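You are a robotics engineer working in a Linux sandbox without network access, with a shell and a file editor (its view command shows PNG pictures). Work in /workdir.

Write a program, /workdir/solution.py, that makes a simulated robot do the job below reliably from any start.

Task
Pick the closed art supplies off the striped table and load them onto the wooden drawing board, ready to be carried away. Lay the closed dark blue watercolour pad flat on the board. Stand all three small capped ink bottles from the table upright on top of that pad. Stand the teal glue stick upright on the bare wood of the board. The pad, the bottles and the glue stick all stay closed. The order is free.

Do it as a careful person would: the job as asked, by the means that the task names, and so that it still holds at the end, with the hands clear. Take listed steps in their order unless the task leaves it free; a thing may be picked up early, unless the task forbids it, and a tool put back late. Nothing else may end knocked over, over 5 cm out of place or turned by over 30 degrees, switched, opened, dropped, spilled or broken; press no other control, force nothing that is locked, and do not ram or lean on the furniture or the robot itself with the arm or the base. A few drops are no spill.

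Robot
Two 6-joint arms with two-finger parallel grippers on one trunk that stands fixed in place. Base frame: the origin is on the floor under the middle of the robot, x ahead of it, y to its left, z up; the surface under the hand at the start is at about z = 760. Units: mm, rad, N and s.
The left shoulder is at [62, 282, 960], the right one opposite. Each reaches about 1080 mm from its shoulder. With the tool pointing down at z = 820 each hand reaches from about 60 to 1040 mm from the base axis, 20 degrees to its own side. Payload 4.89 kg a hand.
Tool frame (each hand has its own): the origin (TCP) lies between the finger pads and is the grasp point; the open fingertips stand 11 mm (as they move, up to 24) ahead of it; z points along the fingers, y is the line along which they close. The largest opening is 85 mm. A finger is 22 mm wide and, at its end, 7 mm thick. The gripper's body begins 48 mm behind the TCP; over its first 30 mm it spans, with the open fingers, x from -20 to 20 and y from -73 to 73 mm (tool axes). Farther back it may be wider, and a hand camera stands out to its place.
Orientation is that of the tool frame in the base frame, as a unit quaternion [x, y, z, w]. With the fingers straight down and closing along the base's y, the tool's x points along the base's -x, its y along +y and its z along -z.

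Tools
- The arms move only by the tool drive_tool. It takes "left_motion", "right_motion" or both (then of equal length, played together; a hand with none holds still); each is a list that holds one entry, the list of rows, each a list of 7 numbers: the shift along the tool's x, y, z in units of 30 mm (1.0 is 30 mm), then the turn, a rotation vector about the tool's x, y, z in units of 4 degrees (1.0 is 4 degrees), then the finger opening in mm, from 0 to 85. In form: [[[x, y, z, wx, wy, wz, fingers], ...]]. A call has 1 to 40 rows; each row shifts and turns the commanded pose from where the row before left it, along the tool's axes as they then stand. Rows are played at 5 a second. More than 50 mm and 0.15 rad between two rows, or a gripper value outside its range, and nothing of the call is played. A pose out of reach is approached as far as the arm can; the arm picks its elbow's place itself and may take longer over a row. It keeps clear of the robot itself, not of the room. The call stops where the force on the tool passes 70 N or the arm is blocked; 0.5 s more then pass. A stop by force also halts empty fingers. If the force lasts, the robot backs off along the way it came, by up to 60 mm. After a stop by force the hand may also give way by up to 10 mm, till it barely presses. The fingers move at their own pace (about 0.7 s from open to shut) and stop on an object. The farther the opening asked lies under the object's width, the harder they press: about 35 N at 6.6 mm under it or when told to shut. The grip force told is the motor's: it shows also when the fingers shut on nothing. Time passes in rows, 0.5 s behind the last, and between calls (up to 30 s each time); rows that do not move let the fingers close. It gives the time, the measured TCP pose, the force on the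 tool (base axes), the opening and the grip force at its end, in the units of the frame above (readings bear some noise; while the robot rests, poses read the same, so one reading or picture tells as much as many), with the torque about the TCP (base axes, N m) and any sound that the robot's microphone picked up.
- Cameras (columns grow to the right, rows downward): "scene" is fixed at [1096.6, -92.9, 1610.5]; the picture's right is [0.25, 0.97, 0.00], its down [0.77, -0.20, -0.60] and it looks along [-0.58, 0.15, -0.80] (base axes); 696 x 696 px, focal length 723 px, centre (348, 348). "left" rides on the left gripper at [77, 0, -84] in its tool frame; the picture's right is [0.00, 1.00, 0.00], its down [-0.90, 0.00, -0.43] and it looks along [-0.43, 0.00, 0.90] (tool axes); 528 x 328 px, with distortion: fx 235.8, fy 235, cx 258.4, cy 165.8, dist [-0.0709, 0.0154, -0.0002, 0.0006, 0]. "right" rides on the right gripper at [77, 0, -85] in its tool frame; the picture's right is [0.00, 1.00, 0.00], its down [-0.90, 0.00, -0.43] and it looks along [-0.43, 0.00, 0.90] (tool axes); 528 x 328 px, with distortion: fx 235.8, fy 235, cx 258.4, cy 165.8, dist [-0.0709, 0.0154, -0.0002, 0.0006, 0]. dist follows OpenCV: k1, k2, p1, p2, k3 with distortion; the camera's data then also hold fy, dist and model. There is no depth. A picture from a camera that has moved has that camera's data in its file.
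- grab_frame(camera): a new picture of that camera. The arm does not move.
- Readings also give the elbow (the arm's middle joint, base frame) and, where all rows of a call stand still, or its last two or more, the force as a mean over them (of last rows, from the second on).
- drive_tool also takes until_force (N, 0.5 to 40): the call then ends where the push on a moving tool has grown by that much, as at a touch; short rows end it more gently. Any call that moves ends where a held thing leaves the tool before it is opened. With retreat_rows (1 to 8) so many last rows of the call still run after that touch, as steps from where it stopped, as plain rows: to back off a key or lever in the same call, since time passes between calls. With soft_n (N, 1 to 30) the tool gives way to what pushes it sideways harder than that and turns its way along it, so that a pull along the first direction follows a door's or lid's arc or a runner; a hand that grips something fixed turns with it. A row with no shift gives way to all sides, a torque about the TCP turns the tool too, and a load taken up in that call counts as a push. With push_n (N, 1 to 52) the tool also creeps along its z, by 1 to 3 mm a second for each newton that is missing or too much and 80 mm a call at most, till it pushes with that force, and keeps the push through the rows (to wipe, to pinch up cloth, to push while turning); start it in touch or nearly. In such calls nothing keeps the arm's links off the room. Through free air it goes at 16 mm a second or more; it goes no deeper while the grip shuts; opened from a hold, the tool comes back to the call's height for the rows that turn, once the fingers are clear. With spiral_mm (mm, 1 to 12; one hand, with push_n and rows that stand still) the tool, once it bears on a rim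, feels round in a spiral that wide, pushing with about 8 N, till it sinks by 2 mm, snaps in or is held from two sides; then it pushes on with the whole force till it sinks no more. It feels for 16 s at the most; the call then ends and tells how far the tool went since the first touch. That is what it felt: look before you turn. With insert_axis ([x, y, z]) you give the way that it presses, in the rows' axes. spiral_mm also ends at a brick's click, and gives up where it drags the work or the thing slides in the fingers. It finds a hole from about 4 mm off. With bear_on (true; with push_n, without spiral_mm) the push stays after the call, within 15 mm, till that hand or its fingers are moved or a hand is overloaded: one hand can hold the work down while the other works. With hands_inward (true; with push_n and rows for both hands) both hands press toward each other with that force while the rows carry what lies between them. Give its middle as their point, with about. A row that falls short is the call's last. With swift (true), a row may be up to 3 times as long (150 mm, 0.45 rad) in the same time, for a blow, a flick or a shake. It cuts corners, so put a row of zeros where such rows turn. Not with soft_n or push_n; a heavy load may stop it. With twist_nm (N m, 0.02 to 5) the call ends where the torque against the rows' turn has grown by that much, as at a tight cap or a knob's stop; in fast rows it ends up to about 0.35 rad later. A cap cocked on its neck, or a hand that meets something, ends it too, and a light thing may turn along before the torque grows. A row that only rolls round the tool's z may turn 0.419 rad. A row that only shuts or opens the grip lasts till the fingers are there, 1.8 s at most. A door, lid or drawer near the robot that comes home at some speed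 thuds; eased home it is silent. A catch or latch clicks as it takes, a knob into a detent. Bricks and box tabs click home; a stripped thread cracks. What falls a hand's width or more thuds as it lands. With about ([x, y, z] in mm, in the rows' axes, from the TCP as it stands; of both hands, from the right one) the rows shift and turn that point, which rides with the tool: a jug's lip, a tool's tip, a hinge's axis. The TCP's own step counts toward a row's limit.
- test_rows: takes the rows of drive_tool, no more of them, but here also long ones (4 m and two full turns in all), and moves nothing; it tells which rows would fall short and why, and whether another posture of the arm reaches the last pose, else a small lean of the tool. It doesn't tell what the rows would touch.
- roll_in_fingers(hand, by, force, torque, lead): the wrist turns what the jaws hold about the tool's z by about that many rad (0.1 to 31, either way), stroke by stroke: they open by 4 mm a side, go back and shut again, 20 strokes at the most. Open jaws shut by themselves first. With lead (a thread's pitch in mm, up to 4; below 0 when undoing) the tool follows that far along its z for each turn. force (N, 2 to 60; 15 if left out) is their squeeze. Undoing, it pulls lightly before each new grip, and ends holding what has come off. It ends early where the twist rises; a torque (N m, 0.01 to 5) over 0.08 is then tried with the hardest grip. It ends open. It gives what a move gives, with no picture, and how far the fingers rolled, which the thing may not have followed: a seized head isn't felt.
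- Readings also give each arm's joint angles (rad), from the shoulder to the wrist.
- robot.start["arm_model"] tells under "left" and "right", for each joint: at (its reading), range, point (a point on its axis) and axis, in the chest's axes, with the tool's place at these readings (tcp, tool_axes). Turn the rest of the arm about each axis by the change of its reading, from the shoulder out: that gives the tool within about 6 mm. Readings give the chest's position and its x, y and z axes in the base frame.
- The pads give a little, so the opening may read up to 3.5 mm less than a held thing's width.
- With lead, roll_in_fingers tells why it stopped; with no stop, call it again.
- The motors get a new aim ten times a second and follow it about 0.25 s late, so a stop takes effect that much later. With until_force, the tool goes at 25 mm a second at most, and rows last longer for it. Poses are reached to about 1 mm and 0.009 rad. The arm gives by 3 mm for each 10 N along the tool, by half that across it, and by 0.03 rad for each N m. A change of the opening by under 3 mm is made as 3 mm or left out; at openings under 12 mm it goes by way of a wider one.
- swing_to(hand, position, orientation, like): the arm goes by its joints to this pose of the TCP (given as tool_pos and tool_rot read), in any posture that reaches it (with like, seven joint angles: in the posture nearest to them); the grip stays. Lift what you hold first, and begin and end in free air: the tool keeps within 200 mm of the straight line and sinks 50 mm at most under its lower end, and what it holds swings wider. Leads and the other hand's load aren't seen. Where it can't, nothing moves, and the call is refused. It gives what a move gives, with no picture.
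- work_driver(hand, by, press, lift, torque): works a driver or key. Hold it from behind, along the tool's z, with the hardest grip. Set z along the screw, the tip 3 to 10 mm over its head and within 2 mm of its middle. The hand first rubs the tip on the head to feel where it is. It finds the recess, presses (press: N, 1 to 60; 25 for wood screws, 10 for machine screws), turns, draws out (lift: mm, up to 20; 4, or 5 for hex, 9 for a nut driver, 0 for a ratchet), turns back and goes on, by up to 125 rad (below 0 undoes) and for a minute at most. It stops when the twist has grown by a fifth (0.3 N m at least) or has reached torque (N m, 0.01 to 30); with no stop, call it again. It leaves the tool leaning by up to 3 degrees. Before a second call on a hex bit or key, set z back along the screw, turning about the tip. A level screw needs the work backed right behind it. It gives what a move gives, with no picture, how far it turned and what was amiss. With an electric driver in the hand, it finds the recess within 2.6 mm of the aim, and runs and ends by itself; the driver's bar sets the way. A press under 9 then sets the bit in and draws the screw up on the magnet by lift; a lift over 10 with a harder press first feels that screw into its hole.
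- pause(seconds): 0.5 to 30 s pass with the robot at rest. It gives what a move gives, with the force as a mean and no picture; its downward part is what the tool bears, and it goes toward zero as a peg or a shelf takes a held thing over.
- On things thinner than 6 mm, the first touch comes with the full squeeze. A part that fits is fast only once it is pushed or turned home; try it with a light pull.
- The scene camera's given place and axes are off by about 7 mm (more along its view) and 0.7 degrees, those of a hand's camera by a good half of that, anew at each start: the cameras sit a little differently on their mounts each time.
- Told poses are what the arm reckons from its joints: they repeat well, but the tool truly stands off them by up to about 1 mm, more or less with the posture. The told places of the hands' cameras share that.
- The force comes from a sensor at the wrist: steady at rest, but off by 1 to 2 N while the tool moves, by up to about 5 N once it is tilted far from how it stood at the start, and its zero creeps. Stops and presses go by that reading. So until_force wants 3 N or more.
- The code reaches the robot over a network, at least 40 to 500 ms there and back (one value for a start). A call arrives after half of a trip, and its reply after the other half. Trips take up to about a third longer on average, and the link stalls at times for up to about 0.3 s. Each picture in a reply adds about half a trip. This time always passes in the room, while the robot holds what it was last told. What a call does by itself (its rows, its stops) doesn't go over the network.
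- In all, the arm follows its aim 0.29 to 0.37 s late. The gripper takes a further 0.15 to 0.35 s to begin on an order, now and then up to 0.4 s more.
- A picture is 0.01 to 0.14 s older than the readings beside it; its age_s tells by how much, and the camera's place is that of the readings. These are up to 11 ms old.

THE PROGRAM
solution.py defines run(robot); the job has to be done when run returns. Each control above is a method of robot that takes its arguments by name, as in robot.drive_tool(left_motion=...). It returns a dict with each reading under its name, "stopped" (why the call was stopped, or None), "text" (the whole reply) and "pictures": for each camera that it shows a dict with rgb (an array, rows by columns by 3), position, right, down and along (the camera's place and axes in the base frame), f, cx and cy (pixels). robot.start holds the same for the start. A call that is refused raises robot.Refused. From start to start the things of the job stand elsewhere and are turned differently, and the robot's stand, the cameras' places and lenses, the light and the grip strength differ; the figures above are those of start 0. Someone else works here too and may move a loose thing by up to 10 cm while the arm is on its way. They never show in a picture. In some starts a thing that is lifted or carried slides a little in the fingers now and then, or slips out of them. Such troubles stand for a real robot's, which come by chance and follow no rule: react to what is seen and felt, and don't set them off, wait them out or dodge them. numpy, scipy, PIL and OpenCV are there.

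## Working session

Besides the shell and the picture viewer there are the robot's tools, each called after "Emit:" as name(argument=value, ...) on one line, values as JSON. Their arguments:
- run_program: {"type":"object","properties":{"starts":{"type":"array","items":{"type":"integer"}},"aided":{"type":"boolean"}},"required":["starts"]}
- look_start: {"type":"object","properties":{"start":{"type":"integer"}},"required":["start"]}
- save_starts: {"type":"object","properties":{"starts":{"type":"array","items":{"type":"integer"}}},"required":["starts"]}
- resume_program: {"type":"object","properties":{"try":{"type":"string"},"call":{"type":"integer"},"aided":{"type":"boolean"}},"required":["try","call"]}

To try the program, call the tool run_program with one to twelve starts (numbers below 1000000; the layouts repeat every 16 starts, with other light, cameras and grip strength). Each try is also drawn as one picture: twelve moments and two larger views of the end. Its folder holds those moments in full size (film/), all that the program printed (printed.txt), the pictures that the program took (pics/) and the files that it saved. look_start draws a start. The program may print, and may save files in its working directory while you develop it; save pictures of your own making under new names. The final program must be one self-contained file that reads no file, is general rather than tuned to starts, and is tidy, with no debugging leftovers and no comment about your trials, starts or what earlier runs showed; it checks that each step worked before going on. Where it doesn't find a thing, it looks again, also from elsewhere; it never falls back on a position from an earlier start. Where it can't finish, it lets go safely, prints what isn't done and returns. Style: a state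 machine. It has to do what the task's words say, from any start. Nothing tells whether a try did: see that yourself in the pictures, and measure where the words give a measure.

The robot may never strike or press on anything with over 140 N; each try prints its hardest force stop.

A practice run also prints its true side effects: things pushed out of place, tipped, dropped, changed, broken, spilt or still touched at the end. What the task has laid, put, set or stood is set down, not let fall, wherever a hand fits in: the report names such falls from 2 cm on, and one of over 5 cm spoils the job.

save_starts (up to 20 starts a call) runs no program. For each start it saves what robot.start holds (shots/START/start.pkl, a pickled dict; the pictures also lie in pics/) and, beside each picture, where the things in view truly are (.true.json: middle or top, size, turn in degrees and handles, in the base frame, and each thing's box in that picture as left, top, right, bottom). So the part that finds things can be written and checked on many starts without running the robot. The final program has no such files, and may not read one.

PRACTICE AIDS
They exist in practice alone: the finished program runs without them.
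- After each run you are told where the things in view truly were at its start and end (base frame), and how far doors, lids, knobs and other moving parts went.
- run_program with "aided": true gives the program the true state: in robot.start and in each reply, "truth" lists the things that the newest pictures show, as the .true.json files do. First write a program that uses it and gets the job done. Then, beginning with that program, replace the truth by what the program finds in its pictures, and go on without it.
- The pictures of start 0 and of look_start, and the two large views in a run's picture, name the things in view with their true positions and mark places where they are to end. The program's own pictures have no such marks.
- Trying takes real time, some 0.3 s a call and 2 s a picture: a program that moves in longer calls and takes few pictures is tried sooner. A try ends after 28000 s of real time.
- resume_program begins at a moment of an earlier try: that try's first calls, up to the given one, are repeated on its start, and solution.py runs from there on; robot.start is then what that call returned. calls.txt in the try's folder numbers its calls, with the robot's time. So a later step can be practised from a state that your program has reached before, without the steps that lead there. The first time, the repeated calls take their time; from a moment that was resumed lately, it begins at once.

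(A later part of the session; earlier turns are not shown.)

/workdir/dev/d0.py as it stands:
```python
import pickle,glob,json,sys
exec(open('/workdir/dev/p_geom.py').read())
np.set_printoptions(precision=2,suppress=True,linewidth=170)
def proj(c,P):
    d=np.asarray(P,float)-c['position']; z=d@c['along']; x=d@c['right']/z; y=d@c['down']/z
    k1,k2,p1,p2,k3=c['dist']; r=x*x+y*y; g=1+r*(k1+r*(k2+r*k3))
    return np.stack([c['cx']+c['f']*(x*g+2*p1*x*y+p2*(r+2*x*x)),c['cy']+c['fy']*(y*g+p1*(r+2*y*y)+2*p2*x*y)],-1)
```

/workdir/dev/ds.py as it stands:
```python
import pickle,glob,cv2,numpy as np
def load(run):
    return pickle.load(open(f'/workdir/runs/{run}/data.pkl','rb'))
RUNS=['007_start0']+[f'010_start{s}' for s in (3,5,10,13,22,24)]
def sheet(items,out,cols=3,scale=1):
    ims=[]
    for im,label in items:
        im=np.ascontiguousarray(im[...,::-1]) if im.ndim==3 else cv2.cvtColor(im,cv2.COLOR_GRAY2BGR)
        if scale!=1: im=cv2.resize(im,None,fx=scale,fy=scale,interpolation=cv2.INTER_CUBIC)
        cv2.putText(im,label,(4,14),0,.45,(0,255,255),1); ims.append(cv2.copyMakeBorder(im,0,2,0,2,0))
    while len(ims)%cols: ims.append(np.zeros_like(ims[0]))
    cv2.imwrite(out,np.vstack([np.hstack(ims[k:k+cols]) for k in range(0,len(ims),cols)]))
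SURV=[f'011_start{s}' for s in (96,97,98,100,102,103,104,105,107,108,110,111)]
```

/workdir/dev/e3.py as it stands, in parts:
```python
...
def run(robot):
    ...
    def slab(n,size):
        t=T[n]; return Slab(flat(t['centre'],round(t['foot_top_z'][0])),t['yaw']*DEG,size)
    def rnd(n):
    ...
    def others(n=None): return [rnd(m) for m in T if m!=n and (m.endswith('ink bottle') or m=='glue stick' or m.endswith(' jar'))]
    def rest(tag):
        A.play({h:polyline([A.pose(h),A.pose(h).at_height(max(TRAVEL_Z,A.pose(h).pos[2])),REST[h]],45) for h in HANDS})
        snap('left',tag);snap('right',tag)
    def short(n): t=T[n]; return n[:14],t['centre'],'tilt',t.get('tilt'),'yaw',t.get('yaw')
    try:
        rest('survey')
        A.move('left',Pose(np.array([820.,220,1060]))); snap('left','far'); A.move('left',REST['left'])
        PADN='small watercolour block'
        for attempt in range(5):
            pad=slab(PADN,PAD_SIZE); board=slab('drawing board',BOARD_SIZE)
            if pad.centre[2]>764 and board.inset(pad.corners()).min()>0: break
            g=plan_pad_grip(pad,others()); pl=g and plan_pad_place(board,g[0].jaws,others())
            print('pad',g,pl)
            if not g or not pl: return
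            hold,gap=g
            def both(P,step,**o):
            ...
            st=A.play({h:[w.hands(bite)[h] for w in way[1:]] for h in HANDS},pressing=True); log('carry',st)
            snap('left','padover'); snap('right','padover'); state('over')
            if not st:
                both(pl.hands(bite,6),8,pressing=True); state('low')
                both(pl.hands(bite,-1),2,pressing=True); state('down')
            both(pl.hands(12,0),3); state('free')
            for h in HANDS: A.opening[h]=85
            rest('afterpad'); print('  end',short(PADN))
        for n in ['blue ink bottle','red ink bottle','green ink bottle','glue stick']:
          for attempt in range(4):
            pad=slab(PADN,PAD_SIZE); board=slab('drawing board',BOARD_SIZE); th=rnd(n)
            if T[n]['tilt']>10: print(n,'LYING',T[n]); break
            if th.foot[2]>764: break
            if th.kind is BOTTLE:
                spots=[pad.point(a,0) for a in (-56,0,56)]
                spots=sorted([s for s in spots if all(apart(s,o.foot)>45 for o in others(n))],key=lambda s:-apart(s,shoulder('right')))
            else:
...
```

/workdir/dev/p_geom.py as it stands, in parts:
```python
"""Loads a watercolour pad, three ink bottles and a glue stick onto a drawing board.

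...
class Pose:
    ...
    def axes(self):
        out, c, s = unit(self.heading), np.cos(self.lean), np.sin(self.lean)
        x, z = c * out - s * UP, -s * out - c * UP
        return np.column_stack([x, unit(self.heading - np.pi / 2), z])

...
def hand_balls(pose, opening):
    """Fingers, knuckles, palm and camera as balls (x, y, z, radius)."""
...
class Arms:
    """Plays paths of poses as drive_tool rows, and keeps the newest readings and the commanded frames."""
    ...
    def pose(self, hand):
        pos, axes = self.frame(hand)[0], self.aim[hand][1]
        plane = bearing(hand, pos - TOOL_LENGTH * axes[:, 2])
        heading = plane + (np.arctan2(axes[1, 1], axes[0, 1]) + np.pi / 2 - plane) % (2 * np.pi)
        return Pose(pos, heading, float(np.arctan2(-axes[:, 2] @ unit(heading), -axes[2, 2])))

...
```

View /tmp/a.png

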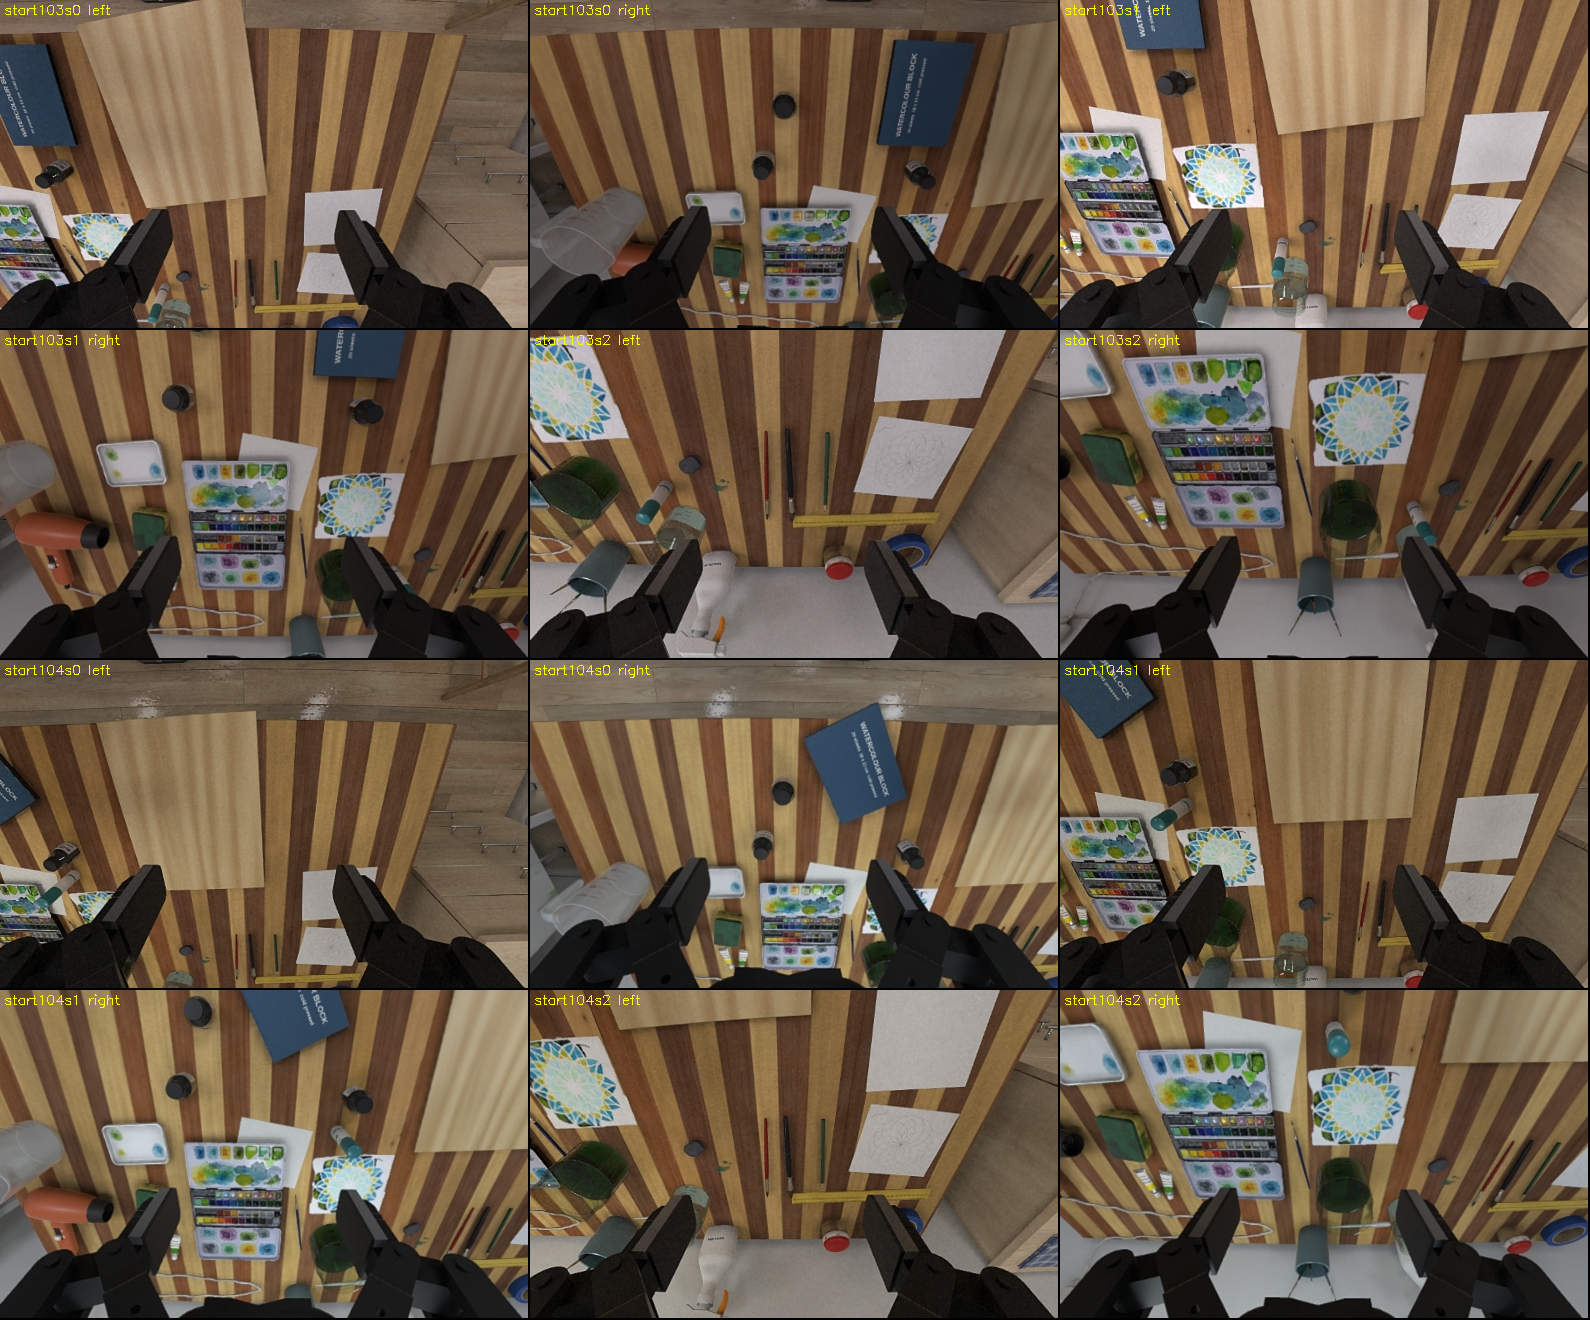

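View /tmp/b.png

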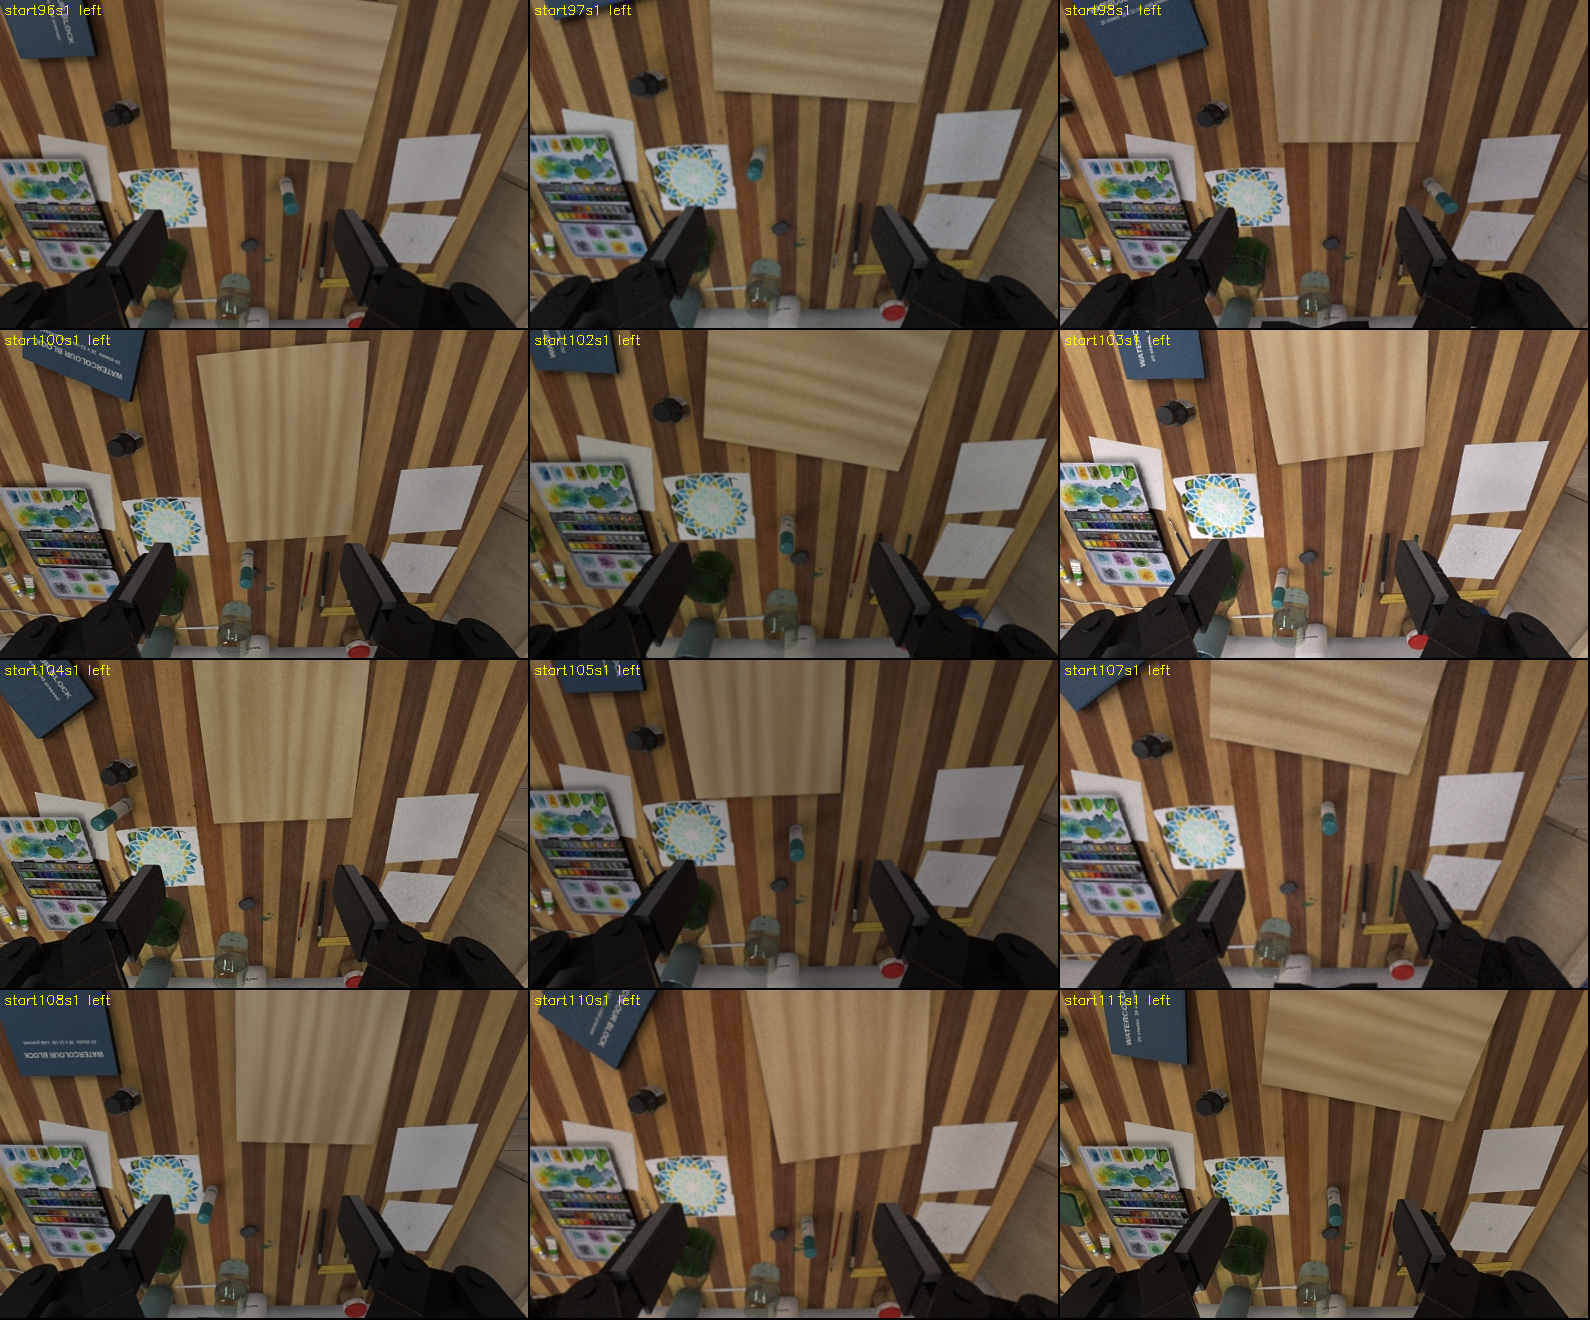

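```bash
cd /workdir/dev && cat > s1.py <<'EOF'
exec(open('d0.py').read())
from ds import *
import collections
def feats(rgb):
    s=cv2.GaussianBlur(rgb.astype(np.float32),(0,0),0.8)+4
    l=np.log(s); u=l[...,0]-l[...,2]; v=l[...,1]-(l[...,0]+l[...,2])/2; L=s.mean(2)
    return u,v,L
def samp(c,F,P):
    p=proj(c,P); ok=(p[:,0]>5)&(p[:,0]<522)&(p[:,1]>3)&((p[:,1]<200)|((p[:,1]<300)&(abs(p[:,0]-262)<70)))&((P-c['position'])@c['along']>30)
    p=p[ok].round().astype(int); return np.stack([f[p[:,1],p[:,0]] for f in F],1)
S=collections.defaultdict(list); refs=[]
rng=np.random.default_rng(0)
for r in SURV+RUNS:
    d=load(r)
    for x in d:
        if x['tag'] not in('s0','s1','s2','survey','far','hover','after'): continue
        c=x['pic']; u,v,L=feats(c['rgb']); T=d[-1]['known'] if r in SURV else {t['name']:t for t in x['truth']}
        wood=(u>0.42)&(u<1.1); ref=np.percentile(L[wood],75); lw=wood&(L>np.percentile(L[wood],55)); u0=np.median(u[lw]); v0=np.median(v[lw])
        refs.append((ref,u0,v0))
        F=(u,v,L/ref)
        def disc(cen,r,z,n=30):
            a=rng.uniform(0,6.3,n); q=r*np.sqrt(rng.uniform(0,1,n)); return np.c_[cen[0]+q*np.cos(a),cen[1]+q*np.sin(a),np.full(n,z)]
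        for n,t in T.items():
            z=t['foot_top_z'][0] if 'foot_top_z' in t else 0
            if n.endswith('ink bottle'):
                S['cap'].append(samp(c,F,disc(t['centre'],7,z+60)))
                S['body'].append(samp(c,F,disc(t['centre'],14,z+15)))
            if n=='glue stick':
                S['gcap'].append(samp(c,F,disc(t['centre'],5,z+88)))
                dd=np.array(t['centre'])-c['position']
                if np.hypot(*dd[:2])>0.5*abs(dd[2]): S['gbody'].append(samp(c,F,disc(t['centre'],5,z+20)))
            if r in SURV:
                if n=='small watercolour block': S['pad'].append(samp(c,F,disc(t['centre'],55,772)))
                if n=='drawing board': S['board'].append(samp(c,F,disc(t['centre'],120,766,200)))
                if n=='rinsing jar': S['jar'].append(samp(c,F,disc(t['centre'],35,790)))
                if n=='kneaded eraser': S['eraser'].append(samp(c,F,disc(t['centre'],7,770)))
                if n=='flower painting': S['flower'].append(samp(c,F,disc(t['centre'],70,762,200)))
        if r in SURV:
            g=T['green ink bottle']['centre']
            q=samp(c,F,np.c_[rng.uniform(g[0]-190,g[0]+30,200),rng.uniform(g[1]-200,g[1]-50,200),np.full(200,760)])
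            if len(q)>50:
                S['light'].append(q[q[:,2]>np.percentile(q[:,2],65)]); S['darkw'].append(q[q[:,2]<np.percentile(q[:,2],35)])
            S['floor'].append(samp(c,F,np.c_[rng.uniform(g[0]-320,g[0]-280,200),rng.uniform(-400,600,200),np.full(200,760)]))
print(np.percentile(refs,[0,5,50,95,100],axis=0).T)
for k,v in S.items():
    v=np.vstack(v); print(k,len(v),*[np.percentile(v[:,i],[2,10,50,90,98]) for i in range(3)])
pickle.dump({k:np.vstack(v) for k,v in S.items()},open('/tmp/S.pkl','wb'))
im=np.full((700,1500,3),255,np.uint8)
cols=dict(cap=(0,0,0),body=(120,120,120),gcap=(160,160,0),gbody=(255,0,255),pad=(255,0,0),board=(0,200,255),jar=(0,160,0),eraser=(255,150,150),flower=(200,255,200),light=(0,120,255),darkw=(0,0,160),floor=(150,150,255))
for j,k in enumerate(['flower','floor','board','light','darkw','pad','jar','body','eraser','gbody','cap','gcap']):
    v=np.vstack(S[k]); v=v[rng.permutation(len(v))[:1500]]
    for a in v:
        cv2.circle(im,(int(400+a[0]*250),int(520-a[1]*500)),1,cols[k],-1); cv2.circle(im,(int(1150+a[0]*250),int(680-a[2]*330)),1,cols[k],-1)
    cv2.putText(im,k,(5,20+j*18),0,.5,cols[k],1)
for t in np.arange(-1.5,1.3,.5):
    for x0 in (400,1150): cv2.line(im,(int(x0+t*250),0),(int(x0+t*250),700),(220,220,220)); cv2.putText(im,f'{t:.1f}',(int(x0+t*250),12),0,.4,(0,0,0))
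for t in np.arange(-.2,1,.2): cv2.putText(im,f'v{t:.1f}',(700,int(520-t*500)),0,.4,(0,0,0))
for t in np.arange(0,2,.25): cv2.putText(im,f'L{t:.2f}',(1450,int(680-t*330)),0,.4,(0,0,0))
cv2.imwrite('/tmp/a.png',im)
EOF
python s1.py
```

```text
[[ 76.34  89.82 109.34 136.3  167.35]
 [  0.52   0.56   0.64   0.72   0.75]
 [  0.05   0.08   0.1    0.12   0.13]]
pad 785 [-0.66 -0.61 -0.52 -0.23 -0.12] [-0.01  0.    0.03  0.06  0.07] [0.47 0.49 0.57 0.84 1.06]
board 6621 [0.35 0.39 0.46 0.53 0.58] [0.03 0.04 0.06 0.08 0.08] [0.94 1.01 1.12 1.24 1.3 ]
cap 6786 [-0.1  -0.05  0.02  0.14  0.33] [-0.05 -0.04 -0.02  0.01  0.03] [0.21 0.28 0.38 0.53 0.67]
body 8101 [-0.06  0.01  0.18  0.43  0.67] [-0.06 -0.03  0.    0.05  0.09] [0.19 0.22 0.29 0.74 0.88]
gcap 1832 [-0.82 -0.75 -0.61 -0.43 -0.2 ] [0.15 0.24 0.3  0.35 0.38] [0.4  0.48 0.68 0.81 0.89]
gbody 1597 [0.01 0.08 0.16 0.24 0.34] [-0.03 -0.02  0.    0.04  0.08] [0.73 0.8  0.99 1.14 1.27]
flower 6095 [-0.7  -0.39 -0.05  0.21  0.48] [-0.01  0.02  0.07  0.16  0.28] [0.93 1.19 1.58 1.81 1.94]
floor 1457 [0.22 0.27 0.34 0.41 0.44] [-0.01  0.    0.02  0.04  0.05] [0.67 0.72 0.81 0.9  0.95]
light 1457 [0.53 0.59 0.64 0.68 0.71] [0.08 0.09 0.11 0.13 0.13] [0.98 1.03 1.09 1.15 1.18]
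darkw 1457 [0.57 0.63 0.73 0.94 0.99] [-0.06 -0.05 -0.02  0.02  0.04] [0.52 0.55 0.61 0.66 0.67]
jar 289 [0.03 0.09 0.22 0.46 0.62] [0.13 0.18 0.33 0.49 0.59] [0.2  0.22 0.27 0.35 0.4 ]Traceback (most recent call last):
  File "/workdir/dev/s1.py", line 51, in <module>
    v=np.vstack(S[k]); v=v[rng.permutation(len(v))[:1500]]
    return _nx.concatenate(arrs, 0, dtype=dtype, casting=casting)
           ~~~~~~~~~~~~~~~^^^^^^^^^^^^^^^^^^^^^^^^^^^^^^^^^^^^^^^
ValueError: need at least one array to concatenate
```

View /tmp/a.png

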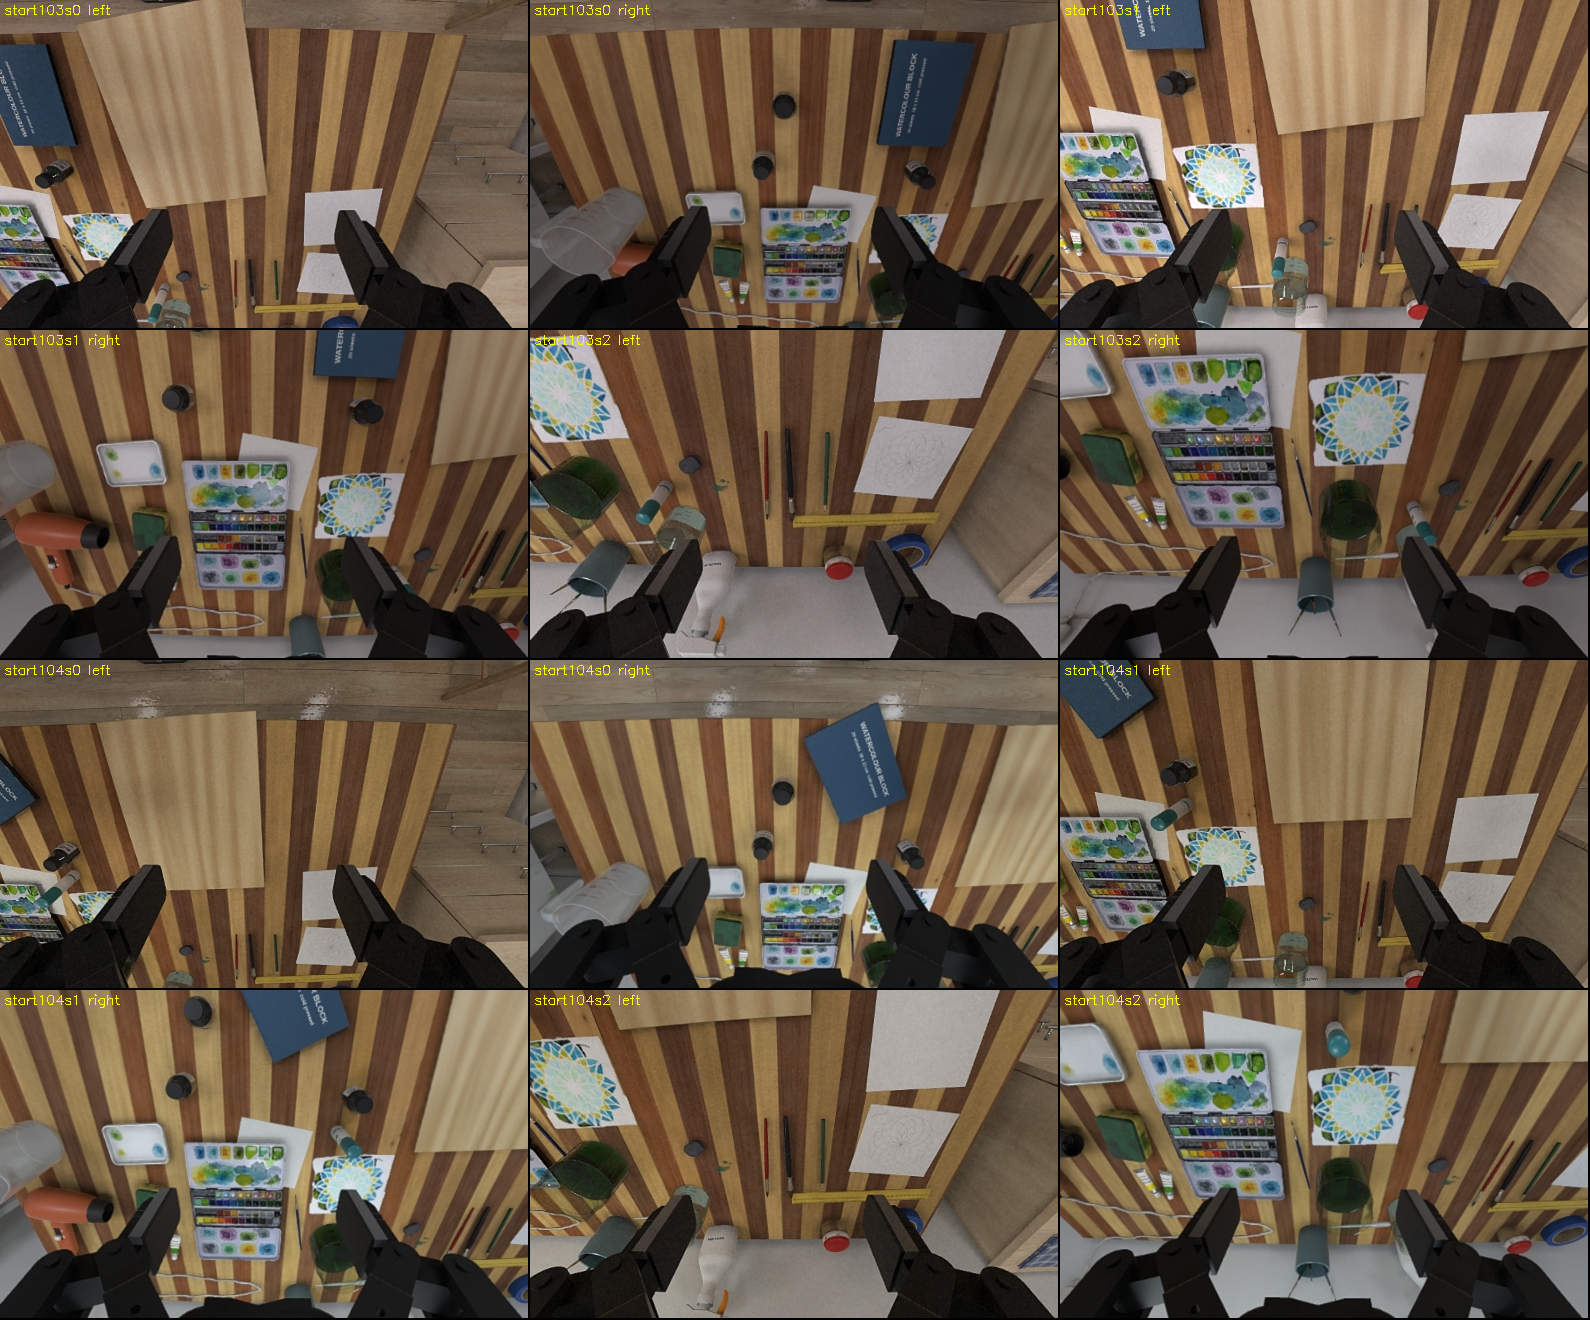

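```bash
cd /workdir/dev && cat > p_see.py <<'EOF'


# ---------------------------------------------------------------- seeing

def ramp(value, zero, one):
    return np.clip((value - zero) / (one - zero), 0, 1)


def colour_maps(rgb):
    """How much each pixel looks like each material; the table's pale stripes set brightness and white balance."""
    smooth = cv2.GaussianBlur(rgb.astype(np.float32), (0, 0), 0.8) + 4
    red, green, blue = np.moveaxis(np.log(smooth), 2, 0)
    warm, greenish, light = red - blue, green - (red + blue) / 2, smooth.mean(axis=2)
    wooden = (warm > 0.42) & (warm < 1.1)
    light /= np.percentile(light[wooden], 75) if wooden.mean() > 0.03 else 105
    pale = wooden & (light > 0.8)
    if (wooden & (light < 0.7) & (warm > 0.6)).mean() > 0.08 and pale.any():
        warm -= np.clip(np.percentile(warm[pale], 80) - 0.66, -0.12, 0.12)
    cold, wood = ramp(warm, -0.1, -0.35) * ramp(light, 1.15, 0.92), ramp(warm, 0.28, 0.42)
    grey = ramp(np.abs(greenish), 0.14, 0.08)
    maps = {"blue": cold * ramp(greenish, 0.18, 0.1),
            "teal": cold * ramp(greenish, 0.12, 0.2),
            "green": ramp(greenish, 0.14, 0.22) * ramp(light, 0.55, 0.42) * ramp(warm, -0.2, -0.05),
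            "black": grey * ramp(np.abs(warm - 0.08), 0.42, 0.25) * ramp(light, 0.64, 0.5),
            "white": grey * ramp(np.abs(warm - 0.12), 0.3, 0.2) * ramp(light, 0.5, 0.64) * ramp(light, 1.5, 1.3),
            "wood": wood}
    maps["ink"] = maps["black"] + maps["white"]
    maps["board"] = (wood * ramp(light, 0.72, 0.88) * (1 - 0.45 * ramp(warm, 0.52, 0.62))
                     + 0.5 * (maps["blue"] + maps["black"]))
    return {name: layer.astype(np.float32) for name, layer in maps.items()}


def circle(centre, axis, radius):
    side = np.cross(axis, (0.6, 0.0, 0.8) if abs(axis @ (0.6, 0.0, 0.8)) < 0.9 else (0.0, 1.0, 0.0))
    side /= np.linalg.norm(side)
    angles = np.arange(20)[:, None] * np.pi / 10
    return centre + radius * (np.cos(angles) * side + np.sin(angles) * np.cross(axis, side))


class View:
    """A hand camera's picture as colour maps, and which pixels the robot's own hand leaves free."""

    def __init__(self, picture, own_balls):
        self.position = np.array(picture["position"], float)
        self.axes = np.array([picture["right"], picture["down"], picture["along"]], float)
        self.focal = np.array([picture["f"], picture.get("fy", picture["f"])])
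        self.middle = np.array([picture["cx"], picture["cy"]])
        self.distortion = picture.get("dist", (0,) * 5)
        self.maps = colour_maps(np.asarray(picture["rgb"]))
        self.free = np.ones_like(self.maps["wood"])
        for *centre, radius in own_balls:
            ray = np.array(centre) - self.position
            if ray @ self.axes[2] > radius + 15:
                self.hide(circle(centre, ray / np.linalg.norm(ray), radius + 5))

    def project(self, points):
        local = (points - self.position) @ self.axes.T
        x, y = np.moveaxis(local[..., :2] / np.maximum(local[..., 2:], 1.0), -1, 0)
        k1, k2, p1, p2, k3 = self.distortion
        r2 = np.minimum(x * x + y * y, 2.5)
        gain = 1 + r2 * (k1 + r2 * (k2 + r2 * k3))
        bent = np.stack([x * gain + p2 * r2, y * gain + p1 * r2], axis=-1)
        return np.clip(self.middle + self.focal * bent, -2000, 2000).astype(np.float32)

    def hide(self, points):
        cv2.fillConvexPoly(self.free, cv2.convexHull(self.project(points)).round().astype(np.int32), 0)

    def sample(self, colour, points):
        """The colour at a grid of points, and how much each sample counts."""
        pixels = self.project(points)
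        value, free = (cv2.remap(layer, pixels, None, cv2.INTER_LINEAR) for layer in (self.maps[colour], self.free))
        return value, free * (400 / np.linalg.norm(points - self.position, axis=-1)) ** 3
EOF
cat > v0.py <<'EOF'
for f in ('p_geom','p_see'): exec(open(f'/workdir/dev/{f}.py').read())
from ds import *
np.set_printoptions(precision=2,suppress=True,linewidth=170)
def pose_of(x):
    r=x['reading']; h=x['cam']
    class R: start=r
    return Arms(R).pose(h), r[h+'_grip_width']
def view(x):
    p,w=pose_of(x); return View(x['pic'],hand_balls(p,w))
def paint(V):
    m=V.maps; cols=dict(blue=(0,0,255),teal=(0,255,255),green=(0,255,0),black=(255,0,0),white=(255,255,255))
    im=sum(m[k][...,None]*np.array(c) for k,c in cols.items())+(m['board']-.5*(m['blue']+m['black']))[...,None]*np.array((150,130,0))
    return (np.clip(im,0,255)*(0.35+0.65*V.free[...,None])).astype(np.uint8)
EOF
python -c "
exec(open('v0.py').read())
it=[]
d=load('011_start103'); e=load('010_start3')
for x in [d[2],d[3],load('011_start110')[0],e[10],e[12],e[17],e[-1-1],e[-7],e[-11]]:
    V=view(x); it+=[((x['pic']['rgb']*(0.5+0.5*V.free[...,None])+60*(1-V.free[...,None])).astype(np.uint8),x['tag']),(paint(V),'')]
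sheet(it,'/tmp/a.png',4,0.8)
"
```

```text
(no output)
```

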